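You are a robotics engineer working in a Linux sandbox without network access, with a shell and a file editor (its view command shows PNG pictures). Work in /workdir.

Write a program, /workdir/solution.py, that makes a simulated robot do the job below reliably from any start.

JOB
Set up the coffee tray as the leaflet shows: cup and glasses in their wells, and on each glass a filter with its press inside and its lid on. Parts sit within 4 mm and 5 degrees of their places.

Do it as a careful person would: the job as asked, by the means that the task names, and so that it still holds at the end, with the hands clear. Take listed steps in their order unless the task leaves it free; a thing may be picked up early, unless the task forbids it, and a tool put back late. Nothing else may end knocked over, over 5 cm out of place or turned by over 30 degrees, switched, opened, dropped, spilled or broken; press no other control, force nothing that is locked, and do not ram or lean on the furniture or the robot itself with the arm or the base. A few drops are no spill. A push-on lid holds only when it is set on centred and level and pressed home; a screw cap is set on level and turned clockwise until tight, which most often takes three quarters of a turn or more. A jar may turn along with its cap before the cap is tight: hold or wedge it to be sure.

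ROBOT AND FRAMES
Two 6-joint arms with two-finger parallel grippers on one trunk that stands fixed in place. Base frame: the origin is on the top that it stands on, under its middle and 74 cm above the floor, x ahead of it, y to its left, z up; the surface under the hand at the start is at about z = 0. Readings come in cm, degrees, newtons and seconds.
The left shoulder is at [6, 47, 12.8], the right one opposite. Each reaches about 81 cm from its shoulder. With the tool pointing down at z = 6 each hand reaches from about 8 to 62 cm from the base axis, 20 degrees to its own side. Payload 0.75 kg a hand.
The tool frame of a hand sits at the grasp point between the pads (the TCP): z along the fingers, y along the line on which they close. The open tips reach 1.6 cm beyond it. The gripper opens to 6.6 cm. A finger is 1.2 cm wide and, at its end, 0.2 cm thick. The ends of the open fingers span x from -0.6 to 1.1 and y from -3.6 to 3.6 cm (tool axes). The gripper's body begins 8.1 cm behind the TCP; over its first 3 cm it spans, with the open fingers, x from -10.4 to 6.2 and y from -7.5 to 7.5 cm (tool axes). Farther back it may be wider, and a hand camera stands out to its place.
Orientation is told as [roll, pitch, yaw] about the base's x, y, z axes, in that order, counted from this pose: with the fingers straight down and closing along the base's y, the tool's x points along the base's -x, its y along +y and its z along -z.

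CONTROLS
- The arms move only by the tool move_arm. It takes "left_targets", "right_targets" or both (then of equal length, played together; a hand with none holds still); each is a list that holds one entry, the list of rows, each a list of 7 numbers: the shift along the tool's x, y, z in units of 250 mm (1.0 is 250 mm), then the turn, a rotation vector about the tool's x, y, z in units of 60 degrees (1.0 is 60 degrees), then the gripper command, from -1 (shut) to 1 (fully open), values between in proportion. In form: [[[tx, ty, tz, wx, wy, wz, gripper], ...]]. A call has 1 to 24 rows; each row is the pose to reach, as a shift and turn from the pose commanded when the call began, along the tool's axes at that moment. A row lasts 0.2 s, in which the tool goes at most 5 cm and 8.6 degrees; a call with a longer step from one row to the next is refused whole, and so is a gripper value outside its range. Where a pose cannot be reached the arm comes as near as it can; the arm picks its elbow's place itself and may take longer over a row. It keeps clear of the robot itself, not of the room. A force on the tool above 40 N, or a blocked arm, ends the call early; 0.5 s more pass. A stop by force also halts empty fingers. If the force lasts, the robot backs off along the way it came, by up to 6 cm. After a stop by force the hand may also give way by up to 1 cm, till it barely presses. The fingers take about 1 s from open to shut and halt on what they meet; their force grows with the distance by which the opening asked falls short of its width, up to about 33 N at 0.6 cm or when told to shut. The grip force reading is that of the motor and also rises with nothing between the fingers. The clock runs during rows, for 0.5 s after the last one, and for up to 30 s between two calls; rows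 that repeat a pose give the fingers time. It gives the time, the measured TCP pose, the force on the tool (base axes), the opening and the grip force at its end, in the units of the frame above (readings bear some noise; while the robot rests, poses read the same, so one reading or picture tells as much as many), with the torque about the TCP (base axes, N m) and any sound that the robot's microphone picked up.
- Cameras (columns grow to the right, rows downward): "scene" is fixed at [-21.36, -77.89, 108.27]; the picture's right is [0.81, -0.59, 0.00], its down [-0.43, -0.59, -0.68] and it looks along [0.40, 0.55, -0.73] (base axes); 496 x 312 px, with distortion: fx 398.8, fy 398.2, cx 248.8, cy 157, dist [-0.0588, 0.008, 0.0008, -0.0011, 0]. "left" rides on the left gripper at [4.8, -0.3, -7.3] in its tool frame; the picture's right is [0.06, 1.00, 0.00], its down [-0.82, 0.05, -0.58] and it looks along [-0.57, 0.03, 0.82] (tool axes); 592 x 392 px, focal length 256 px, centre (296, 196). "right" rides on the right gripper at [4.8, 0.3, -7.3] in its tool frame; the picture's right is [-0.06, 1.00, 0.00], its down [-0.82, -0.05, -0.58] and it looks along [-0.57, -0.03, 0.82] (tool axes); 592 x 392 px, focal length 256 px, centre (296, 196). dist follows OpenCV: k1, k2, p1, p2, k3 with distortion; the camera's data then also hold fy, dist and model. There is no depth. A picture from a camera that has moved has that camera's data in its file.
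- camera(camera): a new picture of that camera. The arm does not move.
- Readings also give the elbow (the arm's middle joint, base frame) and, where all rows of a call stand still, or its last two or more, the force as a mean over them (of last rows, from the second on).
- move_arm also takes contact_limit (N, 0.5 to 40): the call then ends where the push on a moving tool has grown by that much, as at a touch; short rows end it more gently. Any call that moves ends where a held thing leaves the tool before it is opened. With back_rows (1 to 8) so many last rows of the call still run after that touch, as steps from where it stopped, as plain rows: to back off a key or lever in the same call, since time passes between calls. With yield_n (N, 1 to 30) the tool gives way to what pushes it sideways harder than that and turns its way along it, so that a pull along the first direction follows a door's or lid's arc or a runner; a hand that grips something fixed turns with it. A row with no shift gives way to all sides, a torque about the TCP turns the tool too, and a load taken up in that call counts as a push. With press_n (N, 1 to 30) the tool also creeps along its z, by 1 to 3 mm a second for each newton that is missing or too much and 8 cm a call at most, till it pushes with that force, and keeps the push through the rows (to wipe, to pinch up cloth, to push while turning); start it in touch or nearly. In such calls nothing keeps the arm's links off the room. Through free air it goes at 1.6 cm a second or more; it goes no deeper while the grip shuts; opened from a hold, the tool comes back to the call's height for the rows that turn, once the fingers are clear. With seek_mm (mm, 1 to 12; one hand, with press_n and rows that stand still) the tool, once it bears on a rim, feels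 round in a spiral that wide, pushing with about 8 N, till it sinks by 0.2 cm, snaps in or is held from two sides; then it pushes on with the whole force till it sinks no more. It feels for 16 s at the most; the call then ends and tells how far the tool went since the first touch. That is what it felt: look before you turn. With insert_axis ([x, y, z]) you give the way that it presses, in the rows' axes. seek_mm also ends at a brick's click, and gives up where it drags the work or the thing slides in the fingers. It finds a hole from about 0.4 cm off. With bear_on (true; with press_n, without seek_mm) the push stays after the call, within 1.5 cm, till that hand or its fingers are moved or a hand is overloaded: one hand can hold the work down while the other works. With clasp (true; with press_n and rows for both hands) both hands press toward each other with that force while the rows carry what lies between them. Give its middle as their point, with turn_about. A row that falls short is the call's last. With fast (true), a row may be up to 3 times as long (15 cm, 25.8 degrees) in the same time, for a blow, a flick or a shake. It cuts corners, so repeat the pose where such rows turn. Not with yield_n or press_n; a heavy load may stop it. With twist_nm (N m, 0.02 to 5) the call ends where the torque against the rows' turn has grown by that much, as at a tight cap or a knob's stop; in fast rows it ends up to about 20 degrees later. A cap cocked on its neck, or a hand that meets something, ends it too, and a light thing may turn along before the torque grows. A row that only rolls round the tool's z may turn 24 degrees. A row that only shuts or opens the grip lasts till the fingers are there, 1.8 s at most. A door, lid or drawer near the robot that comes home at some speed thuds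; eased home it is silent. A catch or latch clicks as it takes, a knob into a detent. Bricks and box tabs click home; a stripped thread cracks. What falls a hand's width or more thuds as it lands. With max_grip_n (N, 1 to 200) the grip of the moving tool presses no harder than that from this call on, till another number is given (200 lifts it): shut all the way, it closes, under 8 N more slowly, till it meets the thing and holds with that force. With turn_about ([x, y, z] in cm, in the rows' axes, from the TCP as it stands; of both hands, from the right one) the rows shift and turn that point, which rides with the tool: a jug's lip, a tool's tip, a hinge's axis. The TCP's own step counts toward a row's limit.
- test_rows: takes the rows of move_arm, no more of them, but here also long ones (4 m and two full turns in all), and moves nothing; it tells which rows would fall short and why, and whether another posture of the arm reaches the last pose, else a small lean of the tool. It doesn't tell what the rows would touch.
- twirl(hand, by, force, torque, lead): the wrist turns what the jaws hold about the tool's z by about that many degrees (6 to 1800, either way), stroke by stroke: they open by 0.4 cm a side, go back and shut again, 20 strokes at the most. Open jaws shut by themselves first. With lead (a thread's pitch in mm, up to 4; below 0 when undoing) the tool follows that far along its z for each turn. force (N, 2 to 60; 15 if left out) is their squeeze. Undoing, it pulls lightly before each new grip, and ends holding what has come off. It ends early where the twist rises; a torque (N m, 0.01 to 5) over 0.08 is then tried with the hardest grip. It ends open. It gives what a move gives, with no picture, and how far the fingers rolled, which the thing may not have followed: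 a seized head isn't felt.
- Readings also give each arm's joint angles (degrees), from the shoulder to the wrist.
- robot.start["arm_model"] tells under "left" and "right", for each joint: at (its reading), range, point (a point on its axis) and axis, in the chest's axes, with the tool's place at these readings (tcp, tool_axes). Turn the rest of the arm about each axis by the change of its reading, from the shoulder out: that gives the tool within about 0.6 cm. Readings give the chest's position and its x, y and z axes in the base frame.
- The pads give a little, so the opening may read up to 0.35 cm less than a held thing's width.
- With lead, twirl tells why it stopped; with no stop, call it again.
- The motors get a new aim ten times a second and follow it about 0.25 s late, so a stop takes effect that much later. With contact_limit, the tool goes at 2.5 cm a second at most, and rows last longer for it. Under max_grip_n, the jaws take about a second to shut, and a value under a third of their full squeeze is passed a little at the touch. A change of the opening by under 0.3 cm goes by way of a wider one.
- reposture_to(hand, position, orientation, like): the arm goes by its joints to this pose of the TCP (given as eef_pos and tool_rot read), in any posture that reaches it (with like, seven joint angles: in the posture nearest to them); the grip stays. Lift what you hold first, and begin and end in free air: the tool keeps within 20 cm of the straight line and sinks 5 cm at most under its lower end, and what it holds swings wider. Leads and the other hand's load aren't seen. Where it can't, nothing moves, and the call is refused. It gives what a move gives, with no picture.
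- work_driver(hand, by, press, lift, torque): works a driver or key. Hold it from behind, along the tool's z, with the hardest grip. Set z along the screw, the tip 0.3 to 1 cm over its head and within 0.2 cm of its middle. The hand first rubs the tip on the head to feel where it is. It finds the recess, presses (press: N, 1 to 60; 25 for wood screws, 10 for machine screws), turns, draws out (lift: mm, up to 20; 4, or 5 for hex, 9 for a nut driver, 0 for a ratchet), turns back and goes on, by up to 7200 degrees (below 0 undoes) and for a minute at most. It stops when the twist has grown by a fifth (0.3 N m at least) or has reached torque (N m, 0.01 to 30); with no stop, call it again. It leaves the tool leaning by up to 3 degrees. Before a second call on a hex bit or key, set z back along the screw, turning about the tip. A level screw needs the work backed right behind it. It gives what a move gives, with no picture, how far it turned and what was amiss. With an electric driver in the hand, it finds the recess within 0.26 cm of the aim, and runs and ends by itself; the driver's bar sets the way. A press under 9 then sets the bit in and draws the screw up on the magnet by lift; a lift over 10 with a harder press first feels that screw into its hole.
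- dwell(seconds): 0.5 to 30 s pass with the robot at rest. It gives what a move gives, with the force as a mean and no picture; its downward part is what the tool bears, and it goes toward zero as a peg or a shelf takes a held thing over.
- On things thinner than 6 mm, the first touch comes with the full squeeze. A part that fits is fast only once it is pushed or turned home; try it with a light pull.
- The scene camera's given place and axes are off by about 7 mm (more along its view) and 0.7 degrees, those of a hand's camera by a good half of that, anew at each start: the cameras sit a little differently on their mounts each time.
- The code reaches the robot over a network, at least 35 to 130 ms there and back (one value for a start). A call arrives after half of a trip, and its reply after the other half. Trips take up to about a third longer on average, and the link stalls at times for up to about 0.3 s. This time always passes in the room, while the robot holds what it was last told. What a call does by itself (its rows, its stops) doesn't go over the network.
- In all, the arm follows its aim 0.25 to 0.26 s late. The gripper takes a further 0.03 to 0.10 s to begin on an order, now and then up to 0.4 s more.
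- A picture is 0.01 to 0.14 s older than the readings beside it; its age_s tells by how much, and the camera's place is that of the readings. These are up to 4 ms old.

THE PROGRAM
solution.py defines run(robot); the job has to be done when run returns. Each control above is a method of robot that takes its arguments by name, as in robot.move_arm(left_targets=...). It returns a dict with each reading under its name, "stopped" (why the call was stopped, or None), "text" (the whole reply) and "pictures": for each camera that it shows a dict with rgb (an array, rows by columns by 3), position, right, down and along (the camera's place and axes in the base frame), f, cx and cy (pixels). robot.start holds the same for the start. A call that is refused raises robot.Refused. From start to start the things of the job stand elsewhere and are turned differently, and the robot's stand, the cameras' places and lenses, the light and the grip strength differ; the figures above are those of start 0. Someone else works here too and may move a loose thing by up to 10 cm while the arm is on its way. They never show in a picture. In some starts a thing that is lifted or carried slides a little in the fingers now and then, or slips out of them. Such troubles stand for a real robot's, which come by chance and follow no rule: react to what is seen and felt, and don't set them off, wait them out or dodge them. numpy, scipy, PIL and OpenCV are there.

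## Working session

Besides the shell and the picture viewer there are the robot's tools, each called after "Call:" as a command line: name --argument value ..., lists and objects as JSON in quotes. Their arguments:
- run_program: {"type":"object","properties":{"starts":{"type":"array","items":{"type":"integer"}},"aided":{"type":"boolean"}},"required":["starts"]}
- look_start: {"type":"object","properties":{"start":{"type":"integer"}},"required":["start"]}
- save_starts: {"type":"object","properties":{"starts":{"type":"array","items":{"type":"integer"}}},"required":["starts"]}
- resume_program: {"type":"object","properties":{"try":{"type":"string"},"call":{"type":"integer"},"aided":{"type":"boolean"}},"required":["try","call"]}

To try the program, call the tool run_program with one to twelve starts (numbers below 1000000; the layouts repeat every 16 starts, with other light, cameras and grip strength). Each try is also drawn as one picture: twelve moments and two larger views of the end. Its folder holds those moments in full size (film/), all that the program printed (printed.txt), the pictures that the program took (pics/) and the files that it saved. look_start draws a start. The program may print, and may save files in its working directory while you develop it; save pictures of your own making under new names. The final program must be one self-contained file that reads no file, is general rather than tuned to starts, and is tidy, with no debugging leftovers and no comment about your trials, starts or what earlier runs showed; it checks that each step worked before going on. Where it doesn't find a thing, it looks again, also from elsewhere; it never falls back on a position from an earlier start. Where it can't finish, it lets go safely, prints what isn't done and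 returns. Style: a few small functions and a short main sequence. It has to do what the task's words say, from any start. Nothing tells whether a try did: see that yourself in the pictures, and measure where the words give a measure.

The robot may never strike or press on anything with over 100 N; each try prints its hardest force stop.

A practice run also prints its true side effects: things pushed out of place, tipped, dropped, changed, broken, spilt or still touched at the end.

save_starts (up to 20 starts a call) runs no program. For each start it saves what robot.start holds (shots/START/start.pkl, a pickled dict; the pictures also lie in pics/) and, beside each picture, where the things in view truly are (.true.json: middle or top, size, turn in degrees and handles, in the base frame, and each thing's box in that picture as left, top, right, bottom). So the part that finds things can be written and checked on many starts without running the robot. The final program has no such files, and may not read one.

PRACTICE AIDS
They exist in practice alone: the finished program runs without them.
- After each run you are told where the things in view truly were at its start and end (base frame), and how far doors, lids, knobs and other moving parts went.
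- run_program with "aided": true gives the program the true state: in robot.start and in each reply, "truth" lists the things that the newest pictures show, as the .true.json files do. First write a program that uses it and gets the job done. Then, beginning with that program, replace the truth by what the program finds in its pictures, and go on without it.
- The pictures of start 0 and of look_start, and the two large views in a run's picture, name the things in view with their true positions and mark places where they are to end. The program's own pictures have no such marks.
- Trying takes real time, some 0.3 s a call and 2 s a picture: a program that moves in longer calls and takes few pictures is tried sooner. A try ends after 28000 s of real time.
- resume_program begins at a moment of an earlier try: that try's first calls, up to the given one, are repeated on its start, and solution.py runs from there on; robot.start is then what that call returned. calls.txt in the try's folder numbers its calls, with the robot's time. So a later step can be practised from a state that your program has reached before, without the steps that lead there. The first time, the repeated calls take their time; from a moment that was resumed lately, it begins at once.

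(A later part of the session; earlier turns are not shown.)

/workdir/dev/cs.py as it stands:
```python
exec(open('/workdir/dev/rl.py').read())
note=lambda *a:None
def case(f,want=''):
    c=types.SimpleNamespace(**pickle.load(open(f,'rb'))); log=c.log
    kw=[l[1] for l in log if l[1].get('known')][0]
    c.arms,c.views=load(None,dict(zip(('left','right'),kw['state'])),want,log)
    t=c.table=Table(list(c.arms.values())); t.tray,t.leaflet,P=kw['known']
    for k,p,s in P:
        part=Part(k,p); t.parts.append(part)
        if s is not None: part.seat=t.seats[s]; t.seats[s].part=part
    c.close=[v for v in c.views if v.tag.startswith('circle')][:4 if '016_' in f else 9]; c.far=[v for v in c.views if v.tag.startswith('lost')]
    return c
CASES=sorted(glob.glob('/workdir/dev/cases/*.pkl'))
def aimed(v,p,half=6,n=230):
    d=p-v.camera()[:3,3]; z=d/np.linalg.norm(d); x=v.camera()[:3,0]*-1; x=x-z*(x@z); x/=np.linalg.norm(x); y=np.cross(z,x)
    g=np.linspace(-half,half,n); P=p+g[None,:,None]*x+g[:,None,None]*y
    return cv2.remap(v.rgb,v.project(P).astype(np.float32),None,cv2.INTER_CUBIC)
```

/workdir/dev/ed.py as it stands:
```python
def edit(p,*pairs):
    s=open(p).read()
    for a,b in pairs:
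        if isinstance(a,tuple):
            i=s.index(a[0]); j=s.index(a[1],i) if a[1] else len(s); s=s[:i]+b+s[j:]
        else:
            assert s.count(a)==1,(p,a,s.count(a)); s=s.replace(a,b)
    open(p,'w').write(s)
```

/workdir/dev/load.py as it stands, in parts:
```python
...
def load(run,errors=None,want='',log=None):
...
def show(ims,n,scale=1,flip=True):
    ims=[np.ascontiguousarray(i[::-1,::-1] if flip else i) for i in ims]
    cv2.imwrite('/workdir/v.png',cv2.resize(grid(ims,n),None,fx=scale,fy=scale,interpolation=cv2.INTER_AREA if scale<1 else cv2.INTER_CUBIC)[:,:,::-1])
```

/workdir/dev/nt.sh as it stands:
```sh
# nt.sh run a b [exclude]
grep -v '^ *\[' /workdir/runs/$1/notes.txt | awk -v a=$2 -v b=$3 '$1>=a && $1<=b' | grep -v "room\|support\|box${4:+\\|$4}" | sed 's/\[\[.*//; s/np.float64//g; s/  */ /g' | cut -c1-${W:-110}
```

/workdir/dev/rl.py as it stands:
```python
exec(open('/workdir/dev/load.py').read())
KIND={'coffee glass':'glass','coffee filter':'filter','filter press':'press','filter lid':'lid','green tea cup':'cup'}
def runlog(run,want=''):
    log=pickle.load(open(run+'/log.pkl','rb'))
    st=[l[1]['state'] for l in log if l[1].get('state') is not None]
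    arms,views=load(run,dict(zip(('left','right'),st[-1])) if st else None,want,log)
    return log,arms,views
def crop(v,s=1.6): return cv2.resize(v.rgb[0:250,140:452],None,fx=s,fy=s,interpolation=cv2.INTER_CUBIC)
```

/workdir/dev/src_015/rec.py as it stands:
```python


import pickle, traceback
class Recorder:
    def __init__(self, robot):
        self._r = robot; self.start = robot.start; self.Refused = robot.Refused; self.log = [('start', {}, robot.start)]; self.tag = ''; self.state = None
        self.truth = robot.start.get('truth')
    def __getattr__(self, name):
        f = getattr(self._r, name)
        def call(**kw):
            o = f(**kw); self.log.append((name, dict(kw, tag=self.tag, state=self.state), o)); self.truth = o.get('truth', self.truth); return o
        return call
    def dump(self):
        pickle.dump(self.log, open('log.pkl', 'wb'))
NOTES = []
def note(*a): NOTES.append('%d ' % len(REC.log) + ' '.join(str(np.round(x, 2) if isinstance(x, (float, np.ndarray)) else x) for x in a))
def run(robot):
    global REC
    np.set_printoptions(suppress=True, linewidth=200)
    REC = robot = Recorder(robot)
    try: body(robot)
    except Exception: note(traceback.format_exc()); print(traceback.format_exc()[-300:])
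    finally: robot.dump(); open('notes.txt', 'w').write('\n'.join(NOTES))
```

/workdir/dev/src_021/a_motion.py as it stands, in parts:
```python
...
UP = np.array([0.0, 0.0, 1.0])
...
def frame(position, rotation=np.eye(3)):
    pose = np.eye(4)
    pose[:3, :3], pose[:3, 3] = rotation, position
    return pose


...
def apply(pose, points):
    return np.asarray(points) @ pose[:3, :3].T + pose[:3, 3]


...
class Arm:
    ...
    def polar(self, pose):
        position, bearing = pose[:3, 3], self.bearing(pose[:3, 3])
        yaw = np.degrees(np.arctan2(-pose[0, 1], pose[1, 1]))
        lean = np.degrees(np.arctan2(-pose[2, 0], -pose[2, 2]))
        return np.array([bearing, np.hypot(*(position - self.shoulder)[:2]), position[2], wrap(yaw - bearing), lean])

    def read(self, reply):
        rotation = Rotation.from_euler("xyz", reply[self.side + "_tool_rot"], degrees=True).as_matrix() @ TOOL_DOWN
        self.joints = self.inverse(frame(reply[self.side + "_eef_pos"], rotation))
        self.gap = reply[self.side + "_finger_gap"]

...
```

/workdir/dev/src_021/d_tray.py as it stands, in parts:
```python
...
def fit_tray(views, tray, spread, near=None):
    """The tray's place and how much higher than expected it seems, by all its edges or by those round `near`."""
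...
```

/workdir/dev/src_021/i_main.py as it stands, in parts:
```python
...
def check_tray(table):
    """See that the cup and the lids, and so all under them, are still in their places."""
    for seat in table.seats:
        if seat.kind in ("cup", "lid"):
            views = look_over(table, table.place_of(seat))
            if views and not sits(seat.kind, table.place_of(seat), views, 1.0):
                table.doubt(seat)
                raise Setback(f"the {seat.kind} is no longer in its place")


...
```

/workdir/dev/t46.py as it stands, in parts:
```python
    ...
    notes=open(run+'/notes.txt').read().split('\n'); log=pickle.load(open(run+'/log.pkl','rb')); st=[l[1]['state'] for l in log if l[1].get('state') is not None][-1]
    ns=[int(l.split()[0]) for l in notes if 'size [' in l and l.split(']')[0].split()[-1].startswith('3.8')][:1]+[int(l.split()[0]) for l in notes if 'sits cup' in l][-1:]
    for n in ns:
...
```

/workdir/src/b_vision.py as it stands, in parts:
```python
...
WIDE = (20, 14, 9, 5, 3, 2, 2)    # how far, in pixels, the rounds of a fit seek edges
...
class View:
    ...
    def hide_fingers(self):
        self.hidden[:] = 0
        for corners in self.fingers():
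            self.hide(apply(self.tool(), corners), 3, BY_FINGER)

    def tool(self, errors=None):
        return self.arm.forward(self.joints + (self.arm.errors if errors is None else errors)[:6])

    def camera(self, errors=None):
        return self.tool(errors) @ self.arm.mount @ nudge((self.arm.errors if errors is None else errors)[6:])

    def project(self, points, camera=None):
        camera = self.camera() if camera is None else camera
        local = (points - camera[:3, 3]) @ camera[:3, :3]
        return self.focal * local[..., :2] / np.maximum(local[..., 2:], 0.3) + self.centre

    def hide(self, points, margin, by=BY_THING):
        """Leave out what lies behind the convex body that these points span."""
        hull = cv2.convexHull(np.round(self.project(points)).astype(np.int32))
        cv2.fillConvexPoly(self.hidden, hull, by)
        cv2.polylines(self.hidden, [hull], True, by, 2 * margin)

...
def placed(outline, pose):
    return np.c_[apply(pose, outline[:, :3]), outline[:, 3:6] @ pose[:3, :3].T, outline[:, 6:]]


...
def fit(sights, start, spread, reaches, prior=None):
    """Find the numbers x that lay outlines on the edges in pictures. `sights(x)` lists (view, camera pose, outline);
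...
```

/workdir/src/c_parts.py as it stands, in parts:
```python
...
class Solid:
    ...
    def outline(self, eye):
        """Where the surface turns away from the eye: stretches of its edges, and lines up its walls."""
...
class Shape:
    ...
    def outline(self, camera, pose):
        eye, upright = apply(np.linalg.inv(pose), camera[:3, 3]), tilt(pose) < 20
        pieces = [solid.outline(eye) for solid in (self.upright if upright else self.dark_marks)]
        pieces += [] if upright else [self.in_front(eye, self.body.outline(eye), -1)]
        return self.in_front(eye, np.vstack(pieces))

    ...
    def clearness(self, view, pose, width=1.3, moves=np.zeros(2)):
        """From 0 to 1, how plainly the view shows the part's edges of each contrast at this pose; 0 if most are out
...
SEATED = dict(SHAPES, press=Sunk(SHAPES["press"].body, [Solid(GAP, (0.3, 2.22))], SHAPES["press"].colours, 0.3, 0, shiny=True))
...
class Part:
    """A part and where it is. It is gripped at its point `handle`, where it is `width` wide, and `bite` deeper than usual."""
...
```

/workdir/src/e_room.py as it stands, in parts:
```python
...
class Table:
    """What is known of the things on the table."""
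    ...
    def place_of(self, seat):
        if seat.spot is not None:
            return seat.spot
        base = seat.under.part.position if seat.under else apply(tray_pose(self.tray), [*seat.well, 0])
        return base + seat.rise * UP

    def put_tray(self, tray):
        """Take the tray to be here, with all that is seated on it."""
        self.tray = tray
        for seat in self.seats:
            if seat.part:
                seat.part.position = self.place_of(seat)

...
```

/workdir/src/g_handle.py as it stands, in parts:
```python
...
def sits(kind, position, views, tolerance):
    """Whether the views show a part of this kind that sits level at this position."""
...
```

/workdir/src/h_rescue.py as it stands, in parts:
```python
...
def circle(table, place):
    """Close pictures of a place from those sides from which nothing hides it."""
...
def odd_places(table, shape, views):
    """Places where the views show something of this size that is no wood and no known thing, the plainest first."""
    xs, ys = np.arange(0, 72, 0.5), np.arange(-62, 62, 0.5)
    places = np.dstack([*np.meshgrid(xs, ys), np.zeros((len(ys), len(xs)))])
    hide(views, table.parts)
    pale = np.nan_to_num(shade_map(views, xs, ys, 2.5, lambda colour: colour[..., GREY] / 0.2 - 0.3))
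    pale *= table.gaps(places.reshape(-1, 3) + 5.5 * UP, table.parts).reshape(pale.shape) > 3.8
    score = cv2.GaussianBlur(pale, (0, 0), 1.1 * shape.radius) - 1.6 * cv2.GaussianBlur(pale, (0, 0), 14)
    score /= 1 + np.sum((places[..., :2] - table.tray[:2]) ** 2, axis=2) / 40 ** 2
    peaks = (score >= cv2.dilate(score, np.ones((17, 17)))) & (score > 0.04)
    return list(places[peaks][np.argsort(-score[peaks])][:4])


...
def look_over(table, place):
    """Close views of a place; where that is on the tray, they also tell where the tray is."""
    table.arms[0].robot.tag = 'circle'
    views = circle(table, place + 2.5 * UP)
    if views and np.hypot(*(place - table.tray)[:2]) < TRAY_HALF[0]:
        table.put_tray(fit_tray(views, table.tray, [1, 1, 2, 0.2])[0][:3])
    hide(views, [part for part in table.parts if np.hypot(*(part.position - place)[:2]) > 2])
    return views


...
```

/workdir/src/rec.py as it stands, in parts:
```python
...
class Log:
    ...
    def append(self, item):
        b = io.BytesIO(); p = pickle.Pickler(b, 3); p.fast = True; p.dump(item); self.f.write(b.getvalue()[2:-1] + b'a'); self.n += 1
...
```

```bash
cd /workdir && cat > dev/t47.py <<'EOF'
# the final check's views: t47.py run n kind ...
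exec(open('/workdir/dev/cs.py').read())
note=print; ims=[]
for run,n,kind in zip(sys.argv[1::3],map(int,sys.argv[2::3]),sys.argv[3::3]):
    log=pickle.load(open('runs/%s/log.pkl'%run,'rb')); st=[l[1]['state'] for l in log if l[1].get('state') is not None][-1]
    i=n-1
    while log[i][0]!='camera': i-=1
    last=i
    while log[i][0]=='camera' or log[i-1][0]=='camera' and log[i+1][0]=='camera' and log[i-1][1]['camera']==log[last][1]['camera']: i-=1
    arms,views=load(None,dict(zip(('left','right'),st)),'',[log[0]]+log[i:n]); views=views[-int(4):]
    P=log[last][1]['known'][2]; tool=views[-1].tool(); aim=apply(tool,[0,0,12])
    p=min([p for k,p,s in P if k==kind],key=lambda p:np.linalg.norm(p-aim)); sh=SEATED[kind]
    hide(views,[Part(k,q) for k,q,s in P if np.hypot(*(q-p)[:2])>2])
    print(run,len(views),p,[t['centre'] for t in views[-1].truth if KIND.get(t['name'])==kind]); sits(kind,p,views,1)
    for v in views:
        pose=sh.fit([v],frame(p),[.5,.5,.25],WIDE[2:]); print(v.arm.side,v.arm.polar(v.tool()),pose[:3,3]-p,sh.clearness(v,pose)); v.rgb=v.rgb.copy(); v.rgb[v.hidden>0]//=2
        for x,y in v.project(placed(sh.outline(v.camera(),frame(p)),frame(p))[:,:3]): cv2.circle(v.rgb,(int(x*8),int(y*8)),6,(255,0,255),-1,cv2.LINE_AA,3)
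    ims+=([aimed(v,p+UP,7,280) for v in views]+[np.zeros((280,280,3),np.uint8)]*4)[:4]
show(ims,4,flip=False)
EOF
python3 dev/t47.py 027_start61 355 lid 027_start73 342 lid; W=120 sh dev/nt.sh 027_start77 60 110 | head
```

```text
027_start61 1 [ 42.96   4.04  13.02] [[42.5, 3.9, 14.7], [41.7, -13.2, 14.7]]
  sits lid [-0.01  0.49 -0.08] 0.618346232734469 0.8660442304732132
left [-49.04  52.4   25.77  -0.07  11.93] [-0.    0.47 -0.1 ] 0.8661994697555905
027_start73 3 [26.62 -4.25 13.02] [[26.1, 11.9, 14.7], [26.5, -5.1, 14.7]]
  sits lid [ 0.04 -0.83  0.1 ] 0.9027677506270874 0.7272995751222959
right [ 68.93  45.83  25.88 -69.79  12.37] [ 0.05 -0.84  0.07] 0.6943518682276874
right [64.46 43.59 25.23 -0.41 11.31] [ 0.03 -0.81  0.05] 0.7548881456119988
right [ 59.27  45.46  26.47  70.06  12.39] [-0.07 -0.78 -0.04] 0.7157155128406221
64 calibrated right 0.92 [ 41.71 -4.26 267.45] [-0.14 0.1 -0.65 1.74 -1.75 -4.05 -0.22 -0.12 -0.86 -0.27 0.2 0.51]
64 aligned [-1.17 -0.08] [-0.01 -0.23 0.56]
64 first [ 41.77 -4.19 267.08] [61.5 -5.5 -4. ] [('filter', [20.8, 1.4]), ('lid', [53.5, -24.7]), ('press', [41.1, -29.7
64 cup right 0 0 0 2.57 None
66 SETBACK the cup is not where it was
107 again [ 41.76 -4.2 267.15] [('filter', [20.8, 1.5]), ('filter', [27.7, -37.7]), ('lid', [33.7, 37.3]), ('lid', [53.5
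```

View /workdir/v.png

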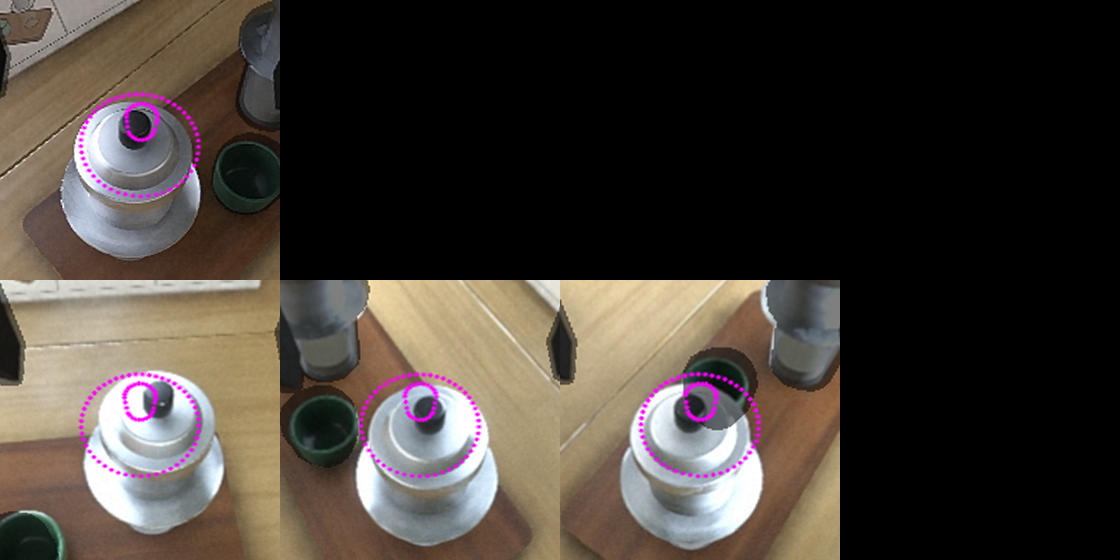

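```bash
cd /workdir && cat > dev/t48.py <<'EOF'
# the final check under variants of the tray fit
exec(open('/workdir/dev/cs.py').read())
res={}; last=[]
def note(*a): last[:]=a
runs=[r for p in sys.argv[1:] for r in sorted(glob.glob('runs/%s*/notes.txt'%p))]
for f in runs:
    run=f[:-10]; L=[l for l in open(f).read().split('\n')]
    ends=[k for k,l in enumerate(L) if 'DONE' in l or 'no longer' in l]
    if not ends: continue
    S=[l for l in L[:ends[0]] if 'sits' in l]; k0=max(k for k,l in enumerate(S) if 'sits cup' in l); S=S[k0:]
    log=pickle.load(open(run+'/log.pkl','rb')); st=[l[1]['state'] for l in log if l[1].get('state') is not None][-1]
    i0=int(S[0].split()[0])-1
    while log[i0][1].get('tag')=='circle': i0-=1
    kw=[l[1] for l in log[i0:] if l[1].get('known')][0]; out=''
    for l,si in zip(S,(0,7,8)):
        n=int(l.split()[0]); arms,views=load(None,dict(zip(('left','right'),st)),'circle',[log[0]]+log[i0:n]); i0=n-1
        if not views: continue
        for var in 'abcd':
            t=Table(list(arms.values())); t.tray,t.leaflet,P=kw['known']
            for k,p,s in P:
                part=Part(k,p); t.parts.append(part); part.seat=t.seats[s]; t.seats[s].part=part
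            seat=t.seats[si]; place=t.place_of(seat); share=0
            for v in views: v.hide_fingers()
            if var in 'bc': hide(views,t.parts)
            if var!='d':
                tr,good,seen=fit_tray(views,t.tray,[1,1,2,.2],place*[1,1,0] if var=='c' else None); t.put_tray(tr[:3]); share=good/max(seen,1)
            for v in views: v.hide_fingers()
            hide(views,[p for p in t.parts if np.hypot(*(p.position-place)[:2])>2])
            sits(seat.kind,t.place_of(seat),views,1); res.setdefault(var,[]).append([np.hypot(*last[2][:2]),abs(last[2][2]),last[3],last[4],share])
    del log
for v,r in res.items():
    r=np.array(r); print(v,len(r),'off',np.percentile(r[:,0],[50,90,97,100]),'z',r[:,1].max().round(2),'tilt',r[:,2].max().round(1),'plain',np.sort(r[:,3])[:4],'share',np.percentile(r[:,4],[0,10,50]))
EOF
timeout 575 python3 dev/t48.py 027_ 020_start4 025_start5[24]
```

```text
a 66 off [ 0.15  0.33  0.55  0.66] z 0.26 tilt 2.5 plain [ 0.29  0.29  0.53  0.56] share [ 0.11  0.15  0.19]
b 66 off [ 0.12  0.21  0.24  0.34] z 0.26 tilt 2.4 plain [ 0.29  0.29  0.53  0.56] share [ 0.23  0.51  0.69]
c 66 off [ 0.14  0.25  0.35  0.6 ] z 0.26 tilt 2.5 plain [ 0.29  0.29  0.53  0.56] share [ 0.1   0.44  0.64]
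d 66 off [ 0.13  0.31  0.39  0.46] z 0.26 tilt 2.4 plain [ 0.29  0.29  0.53  0.55] share [ 0.  0.  0.]
```

```bash
cd /workdir && cat > /tmp/e.py <<'EOF'
exec(open('dev/ed.py').read())
edit('src/h_rescue.py',
 ('''        table.put_tray(fit_tray(views, table.tray, [1, 1, 2, 0.2])[0][:3])
''', '''        hide(views, table.parts)
        tray, good, seen = fit_tray(views, table.tray, [1, 1, 2, 0.2])
        table.put_tray(tray[:3] if good > 0.4 * seen else table.tray)
    for view in views:
        view.hide_fingers()
'''))
edit('dev/t48.py', ("for var in 'abcd':", "for var in 'b':"), ("; res.setdefault", "; last[4]<.55 and print(run,n,seat.kind,len(views),last[2:],[round(SEATED[seat.kind].clearness(v,SEATED[seat.kind].fit([v],seat.part.pose,[.3]*3,(6,4,2))),2) for v in views]); res.setdefault"))
EOF
python3 /tmp/e.py; timeout 575 python3 dev/t48.py 027_ 020_start4 025_start5[24]; python3 dev/pv.py 027_start77 66 cup
```

```text
runs/027_start61 350 lid 3 [array([ 0.08,  0.15,  0.1 ]), np.float64(1.9849802175297295), np.float64(0.5297409872743657)] [np.float64(0.81), np.float64(0.71), np.float64(0.03)]
runs/027_start78 373 lid 3 [array([ 0.09,  0.15, -0.04]), np.float64(0.9553808428839561), np.float64(0.29318592472100985)] [np.float64(0.88), np.float64(0.0), np.float64(0.0)]
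runs/020_start46 349 lid 3 [array([-0.04, -0.09,  0.04]), np.float64(0.8317124028441757), np.float64(0.2879151227315189)] [np.float64(0.87), np.float64(0.0), np.float64(0.0)]
b 66 off [ 0.12  0.21  0.24  0.34] z 0.26 tilt 2.4 plain [ 0.29  0.29  0.53  0.56] share [ 0.23  0.51  0.69]
66 hover cup tool [ 19.13 -15.31   9.66] [ 0.  -0.4] believed [array([ 18.94, -15.21,  -0.  ])] true [([14.4, -20.3, 2.2], 0)]
```

View /workdir/v.png

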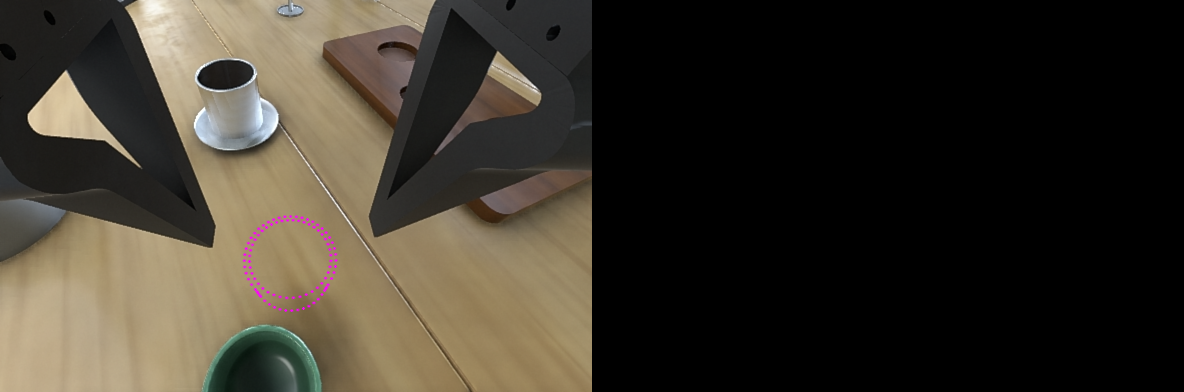

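```bash
cd /workdir; ls; wc -l src/*.py; cat final.py; cat build.sh
```

```text
build.sh
dev
final.py
m_left.png
m_right.png
m_scene.png
pics
runs
shots
solution.py
src
start0
v.png
  195 src/a_motion.py
  130 src/b_vision.py
  226 src/c_parts.py
  115 src/d_tray.py
  163 src/e_room.py
  107 src/f_survey.py
  223 src/g_handle.py
  209 src/h_rescue.py
   77 src/i_main.py
   57 src/rec.py
 1502 total
"""Builds the program without the logging."""
import glob, re, sys
text = ''.join(open(f).read() for f in sorted(glob.glob('/workdir/src/[a-i]_*.py')))
text = re.sub(r'(?m)^ *(note\(|\S*robot\.(tag|table|state) = |\S*robot\.carrying\().*\n', '', text)
open(sys.argv[1], 'w').write(text)
cd /workdir; cat src/[a-i]_*.py src/rec.py > solution.py
```

```bash
cd /workdir; cat src/a_motion.py src/b_vision.py
```

```text
from collections import namedtuple
from itertools import product

import cv2
import numpy as np
from scipy.optimize import least_squares
from scipy.spatial.transform import Rotation

# ---------------------------------------------------------------- geometry (cm, degrees)

UP = np.array([0.0, 0.0, 1.0])
TOOL_DOWN = np.diag([-1.0, 1.0, -1.0])
WRIST_TO_TOOL = np.array([[0.0, 0.0, 1.0], [0.0, 1.0, 0.0], [-1.0, 0.0, 0.0]])
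UPPER_ARM, FOREARM, HAND = np.array([6.0, 0.0, 30.0]), 30.0, 20.0
JOINT_LOW = np.array([-170, -98, 28, -100, 20, -165])     # well inside the limits and off the singular postures
JOINT_HIGH = np.array([170, 68, 172, 100, 122, 165])
OPEN_GAP = 6.6


def turn(axis, degrees):
    c, s = np.cos(np.radians(degrees)), np.sin(np.radians(degrees))
    i, j = {"x": (1, 2), "y": (2, 0), "z": (0, 1)}[axis]
    matrix = np.eye(3)
    matrix[i, i], matrix[i, j], matrix[j, i], matrix[j, j] = c, -s, s, c
    return matrix


def frame(position, rotation=np.eye(3)):
    pose = np.eye(4)
    pose[:3, :3], pose[:3, 3] = rotation, position
    return pose


def nudge(six):
    """The pose made of a shift and a rotation vector."""
    return frame(six[:3], cv2.Rodrigues(np.radians(six[3:]))[0])


def six_of(pose):
    return np.r_[pose[:3, 3], Rotation.from_matrix(pose[:3, :3]).as_rotvec(degrees=True)]


def apply(pose, points):
    return np.asarray(points) @ pose[:3, :3].T + pose[:3, 3]


def lifted(pose, height):
    return frame(height * UP) @ pose


def tilt(pose):
    return np.degrees(np.arccos(np.clip(pose[2, 2], -1, 1)))


def tool_pose(position, yaw, lean=0.0):
    """Fingers closing level, the camera facing `yaw`, the fingertips leaning ahead by `lean`."""
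    return frame(position, turn("z", yaw) @ turn("y", -lean) @ TOOL_DOWN)


def heading(yaw):
    return turn("z", yaw)[:, 0]


def wrap(degrees):
    return (degrees + 180) % 360 - 180


# ---------------------------------------------------------------- the arms

class Setback(Exception):
    """A step did not work out."""


class Arm:
    """One arm. All its poses are true poses: the readings put right by the calibration."""

    def __init__(self, robot, side):
        self.robot, self.side, self.sign = robot, side, 1 if side == "right" else -1
        start = robot.start
        self.shoulder = np.add(start["chest position"], start["arm_model"][side]["point"][1])
        self.errors = np.zeros(12)        # joint offsets, then the camera's shift and turn on its mount
        self.gap_asked = OPEN_GAP
        self.load, self.held = None, None      # the part in the fingers, and its pose in the tool's frame
        self.read(start)
        self.mount = np.linalg.inv(self.forward(self.joints)) @ camera_pose(start["pictures"][side])

    def forward(self, q):
        rotation = turn("z", self.sign * q[0]) @ turn("y", q[1])
        position = self.shoulder + rotation @ UPPER_ARM
        rotation = rotation @ turn("y", q[2] - 90)
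        position = position + FOREARM * rotation[:, 0]
        rotation = rotation @ turn("x", self.sign * q[3]) @ turn("y", q[4]) @ turn("x", self.sign * q[5])
        return frame(position + HAND * rotation[:, 0], rotation @ WRIST_TO_TOOL)

    def inverse(self, pose):
        wrist = pose[:3, 3] - HAND * pose[:3, 2] - self.shoulder
        upper, span = np.linalg.norm(UPPER_ARM), np.linalg.norm(wrist)
        cosines = [(span ** 2 - upper ** 2 - FOREARM ** 2) / (2 * upper * FOREARM),
                   (span ** 2 + upper ** 2 - FOREARM ** 2) / (2 * upper * span)]
        bend, lift = np.degrees(np.arccos(np.clip(cosines, -1, 1)))
        swing, drop, crook = np.degrees(np.arctan2([wrist[1], np.hypot(*wrist[:2]), UPPER_ARM[0]],
                                                   [wrist[0], wrist[2], UPPER_ARM[2]]))
        m = (turn("z", swing) @ turn("y", drop - lift + bend - 90)).T @ pose[:3, :3] @ WRIST_TO_TOOL.T
        roll, pitch, spin = np.degrees(np.arctan2([m[1, 0], np.hypot(*m[1:, 0]), m[0, 1]], [-m[2, 0], m[0, 0], m[0, 2]]))
        return np.array([self.sign * swing, drop - lift - crook, bend + crook, self.sign * roll, pitch, self.sign * spin])

    def joints_for(self, pose):
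        return self.inverse(pose) - self.errors[:6]

    def can_reach(self, pose, slack=0):
        q = self.joints_for(pose)
        return bool(np.all((q > JOINT_LOW - slack) & (q < JOINT_HIGH + slack)))

    @property
    def pose(self):
        return self.forward(self.joints + self.errors[:6])

    def bearing(self, point):
        return np.degrees(np.arctan2(point[1] - self.shoulder[1], point[0] - self.shoulder[0]))

    def station(self, bearing, radius, height, twist=0.0, lean=0.0):
        """A pose given round the shoulder; `twist` is the yaw counted from the bearing."""
        return tool_pose(np.r_[(self.shoulder + radius * heading(bearing))[:2], height], bearing + twist, lean)

    def polar(self, pose):
        position, bearing = pose[:3, 3], self.bearing(pose[:3, 3])
        yaw = np.degrees(np.arctan2(-pose[0, 1], pose[1, 1]))
        lean = np.degrees(np.arctan2(-pose[2, 0], -pose[2, 2]))
        return np.array([bearing, np.hypot(*(position - self.shoulder)[:2]), position[2], wrap(yaw - bearing), lean])

    def read(self, reply):
        rotation = Rotation.from_euler("xyz", reply[self.side + "_tool_rot"], degrees=True).as_matrix() @ TOOL_DOWN
        self.joints = self.inverse(frame(reply[self.side + "_eef_pos"], rotation))
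        self.gap = reply[self.side + "_finger_gap"]

    def play(self, poses):
        """Go through these poses, a row each, or several where the step is long."""
        while poses:
            here, rows = np.linalg.inv(self.forward(self.joints)), [np.zeros(6)]
            while poses and len(rows) < 18:
                step = six_of(here @ self.forward(self.joints_for(poses[0])))
                share = max(np.linalg.norm((step - rows[-1])[:3]) / 4.5, np.linalg.norm((step - rows[-1])[3:]) / 7.8, 1)
                rows.append(rows[-1] + (step - rows[-1]) / share)
                poses = poses[1:] if share == 1 else poses
            grip = 2 * self.gap_asked / OPEN_GAP - 1
            rows = [[*(row / np.repeat([25, 60], 3)).tolist(), float(grip)] for row in rows[1:]]
            try:
                reply = self.robot.move_arm(**{self.side + "_targets": [rows]})
            except self.robot.Refused as refusal:
                raise Setback(f"the {self.side} arm refused a move: {refusal}")
            self.read(reply)
            if self.load and self.gap < self.load.width - 0.6:
                lost, self.load = self.load, None
                raise Setback(f"the {lost.kind} slipped out of the fingers")
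            if reply["stopped"]:
                raise Setback(f"the {self.side} arm was stopped: {reply['stopped']}")

    def arc(self, start, goal):
        """Poses along an eased arc round the shoulder, a row apart."""
        a, b = self.polar(start), self.polar(goal)
        travel = np.hypot(np.radians(b[0] - a[0]) * max(a[1], b[1]), np.hypot(*(b - a)[1:3]))
        turning = np.hypot(b[0] + b[3] - a[0] - a[3], b[4] - a[4])
        count = int(max(travel / 3.5, turning / 6.5)) + 3
        speed = np.minimum(1, np.minimum(np.arange(count) + 1, count - np.arange(count)) / 2.5)
        return [self.station(*(a + share * (b - a))) for share in np.cumsum(speed) / speed.sum()]

    def travel(self, *stops):
        self.play([pose for start, goal in zip((self.pose, *stops), stops) for pose in self.arc(start, goal)])

    def rise(self, height, pace=0.8):
        self.play([lifted(self.pose, step) for step in np.linspace(0, height, int(abs(height) / pace) + 2)[1:]])

    def aside(self, goal):
        return turn("z", self.bearing(goal[:3, 3])) @ [-1.5, -1.5 * self.sign, 1.5]

    def swoop(self, goal, drop=1.5):
        """Come to `goal` from aside and above, the last `drop` straight down. All joints then slide the same
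        way each time, so their friction repeats and the miss that one swoop reads is made good by the next."""
        offsets = [(drop + 1.5) * UP] * 2 + [drop * UP + share * self.aside(goal) for share in (1, 1, 2 / 3, 1 / 3)]
        offsets += [height * UP for height in np.linspace(drop, 0, int(drop / 0.5) + 1)]
        self.play([frame(offset) @ goal for offset in offsets])

    def grip(self, gap):
        self.gap_asked = gap
        self.play([self.pose] * 3)

    def look(self):
        view = View(self, self.robot.camera(camera=self.side)["pictures"][self.side])
        self.joints = view.joints
        return view


def camera_pose(picture):
    axes = np.array([picture["right"], picture["down"], picture["along"]], float).T
    return frame(picture["position"], Rotation.from_matrix(axes).as_matrix())


# ---------------------------------------------------------------- pictures

LIGHT, GREY, GREEN = 0, 1, 2      # the layers of a picture: log brightness, log blue/red, log green/red
BY_FINGER, BY_THING = 1, 2        # what hides a pixel
EDGE_STRENGTH = 0.05
WIDE = (20, 14, 9, 5, 3, 2, 2)    # how far, in pixels, the rounds of a fit seek edges
FINGER = np.array([[-2.27, 0.61, -4.4], [-0.09, 0.01, 1.6], [0.9, 0.01, 1.59], [0.9, 0.17, 1.59], [1.42, 1.22, -0.91],
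                   [-2.8, 0.7, -5.9], [2.2, 4.6, -3.0], [2.2, 4.6, -6.0]])      # corners; y counts from the pad


class View:
    """One picture of a hand camera."""

    def __init__(self, arm, picture):
        self.arm, self.gap = arm, arm.gap
        self.joints = arm.inverse(camera_pose(picture) @ np.linalg.inv(arm.mount))
        self.focal, self.centre = picture["f"], np.array([picture["cx"], picture["cy"]]) - 0.5
        red, green, blue = np.moveaxis(np.log(cv2.GaussianBlur(picture["rgb"].astype(np.float32), (0, 0), 0.7) + 12), 2, 0)
        self.layers = np.dstack([green, blue - red, green - red])
        self.hidden = np.zeros(red.shape, np.uint8)
        self.hide_fingers()

    def fingers(self):
        return [(FINGER + [0, self.gap / 2, 0]) * [1, side, 1] for side in (1, -1)]

    def hide_fingers(self):
        self.hidden[:] = 0
        for corners in self.fingers():
            self.hide(apply(self.tool(), corners), 3, BY_FINGER)

    def tool(self, errors=None):
        return self.arm.forward(self.joints + (self.arm.errors if errors is None else errors)[:6])

    def camera(self, errors=None):
        return self.tool(errors) @ self.arm.mount @ nudge((self.arm.errors if errors is None else errors)[6:])

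    def project(self, points, camera=None):
        camera = self.camera() if camera is None else camera
        local = (points - camera[:3, 3]) @ camera[:3, :3]
        return self.focal * local[..., :2] / np.maximum(local[..., 2:], 0.3) + self.centre

    def hide(self, points, margin, by=BY_THING):
        """Leave out what lies behind the convex body that these points span."""
        hull = cv2.convexHull(np.round(self.project(points)).astype(np.int32))
        cv2.fillConvexPoly(self.hidden, hull, by)
        cv2.polylines(self.hidden, [hull], True, by, 2 * margin)

    def before_fingers(self, points, camera):
        return apply(self.arm.mount @ np.linalg.inv(camera), points)[:, 2:] < 1.9

    def sample(self, pixels, before_fingers=False):
        """The layers at these pixels, and whether each is in plain sight."""
        pixels = pixels.astype(np.float32)
        values = cv2.remap(self.layers, pixels, None, cv2.INTER_LINEAR, borderMode=cv2.BORDER_REPLICATE)
        return values, cv2.remap(self.hidden, pixels, None, cv2.INTER_NEAREST, borderValue=BY_THING) <= BY_FINGER * before_fingers

    def from_above(self, xs, ys, height):
        """The picture laid on the level plane at this height; rows go along y, columns along x."""
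        return self.sample(self.project(np.dstack([*np.meshgrid(xs, ys), np.full((len(ys), len(xs)), height)])))

    def table_colour(self):
        values, seen = self.from_above(np.arange(0.0, 60), np.arange(-55.0, 55), 0)
        return np.median(values[seen], axis=0) if seen.any() else np.zeros(3)


# An outline is an array of rows [point, direction, contrast]. The contrast weighs the layers so that their sum
# grows from the left of the direction to its right, which for a ring is from the inside to the outside.

def ring(radius, height, contrast, centre=(0.0, 0.0), count=48):
    angles = np.linspace(0, 2 * np.pi, count, endpoint=False)
    c, s, zero = np.cos(angles), np.sin(angles), np.zeros(count)
    return np.c_[centre[0] + radius * c, centre[1] + radius * s, zero + height, -s, c, zero, np.tile(contrast, (count, 1))]


def line(start, end, contrast, count):
    along = np.subtract(end, start) / np.linalg.norm(np.subtract(end, start))
    return np.c_[np.linspace(start, end, count), np.tile([*along, *contrast], (count, 1))]


def placed(outline, pose):
    return np.c_[apply(pose, outline[:, :3]), outline[:, 3:6] @ pose[:3, :3].T, outline[:, 6:]]


def trace(view, camera, outline):
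    """The outline's pixels and its normals in the picture."""
    pixels = view.project(outline[:, :3], camera)
    along = view.project(outline[:, :3] + 0.01 * outline[:, 3:6], camera) - pixels
    return pixels, along[:, ::-1] * [-1, 1] / (np.linalg.norm(along, axis=1, keepdims=True) + 1e-9)


def find_edges(view, camera, outline, reach):
    """For each point of the outline the best edge within `reach` pixels: its pixel, normal, strength and visibility."""
    pixels, normals = trace(view, camera, outline)
    along = normals[:, ::-1] * [1, -1]
    steps = np.arange(-reach - 1.5, reach + 1.6, 0.5)
    lines = pixels[:, None] + steps[:, None] * normals[:, None]
    before_fingers = view.before_fingers(outline[:, :3], camera)
    samples = [view.sample(lines + aside * along[:, None], before_fingers) for aside in (0, -1.2, 1.2)]
    profile = np.einsum("nsk,nk->ns", sum(values for values, _ in samples) / 3, outline[:, 6:])
    in_sight = samples[0][1]
    rise = np.where(in_sight[:, 4:] & in_sight[:, :-4], profile[:, 4:] - profile[:, :-4], 0)
    best = 1 + (rise * (1 - 0.4 * (steps[2:-2] / (reach + 0.5)) ** 2))[:, 1:-1].argmax(1)
    before, peak, after = (rise[np.arange(len(rise)), best + k] for k in (-1, 0, 1))
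    offset = steps[2:-2][best] + 0.5 * np.clip((after - before) / (2 * np.maximum(2 * peak - before - after, 1e-6)), -1, 1)
    return pixels + offset[:, None] * normals, normals, peak, in_sight[:, len(steps) // 2]


def fit(sights, start, spread, reaches, prior=None):
    """Find the numbers x that lay outlines on the edges in pictures. `sights(x)` lists (view, camera pose, outline);
    `spread` is how far x is expected from `prior`. Returns x, how many points lie on an edge and how many are in sight."""
    def pixels(x):
        return np.vstack([view.project(outline[:, :3], camera) for view, camera, outline in sights(x)])
    x, spread = np.array(start, float), np.array(spread, float)
    prior = x.copy() if prior is None else prior
    for reach in reaches:
        found = [find_edges(*sight, reach) for sight in sights(x) if len(sight[2])]
        if not found:
            return x, 0, 0
        edges, normals, strength, seen = map(np.concatenate, zip(*found))
        trust, base = seen * np.clip(strength / EDGE_STRENGTH - 0.5, 0, 1), pixels(x)
        slopes = np.array([((pixels(x + 1e-3 * unit) - base) * normals).sum(1) for unit in np.diag(spread)]).T * 1e3
        gaps, step = ((edges - base) * normals).sum(1), np.zeros(len(x))
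        for scale in np.geomspace(reach, max(0.15 * reach, 0.4), 5):
            weights = trust / (1 + ((gaps - slopes @ step) / scale) ** 2) ** 2 / max(2 * scale, 1.5) ** 2
            step = np.linalg.solve(slopes.T @ (slopes * weights[:, None]) + np.eye(len(x)),
                                   slopes.T @ (weights * gaps) - (x - prior) / spread)
        x = x + step * spread
    return x, int(np.sum((np.abs(gaps - slopes @ step) < 0.8) & (trust > 0.5))), int(seen.sum())
```

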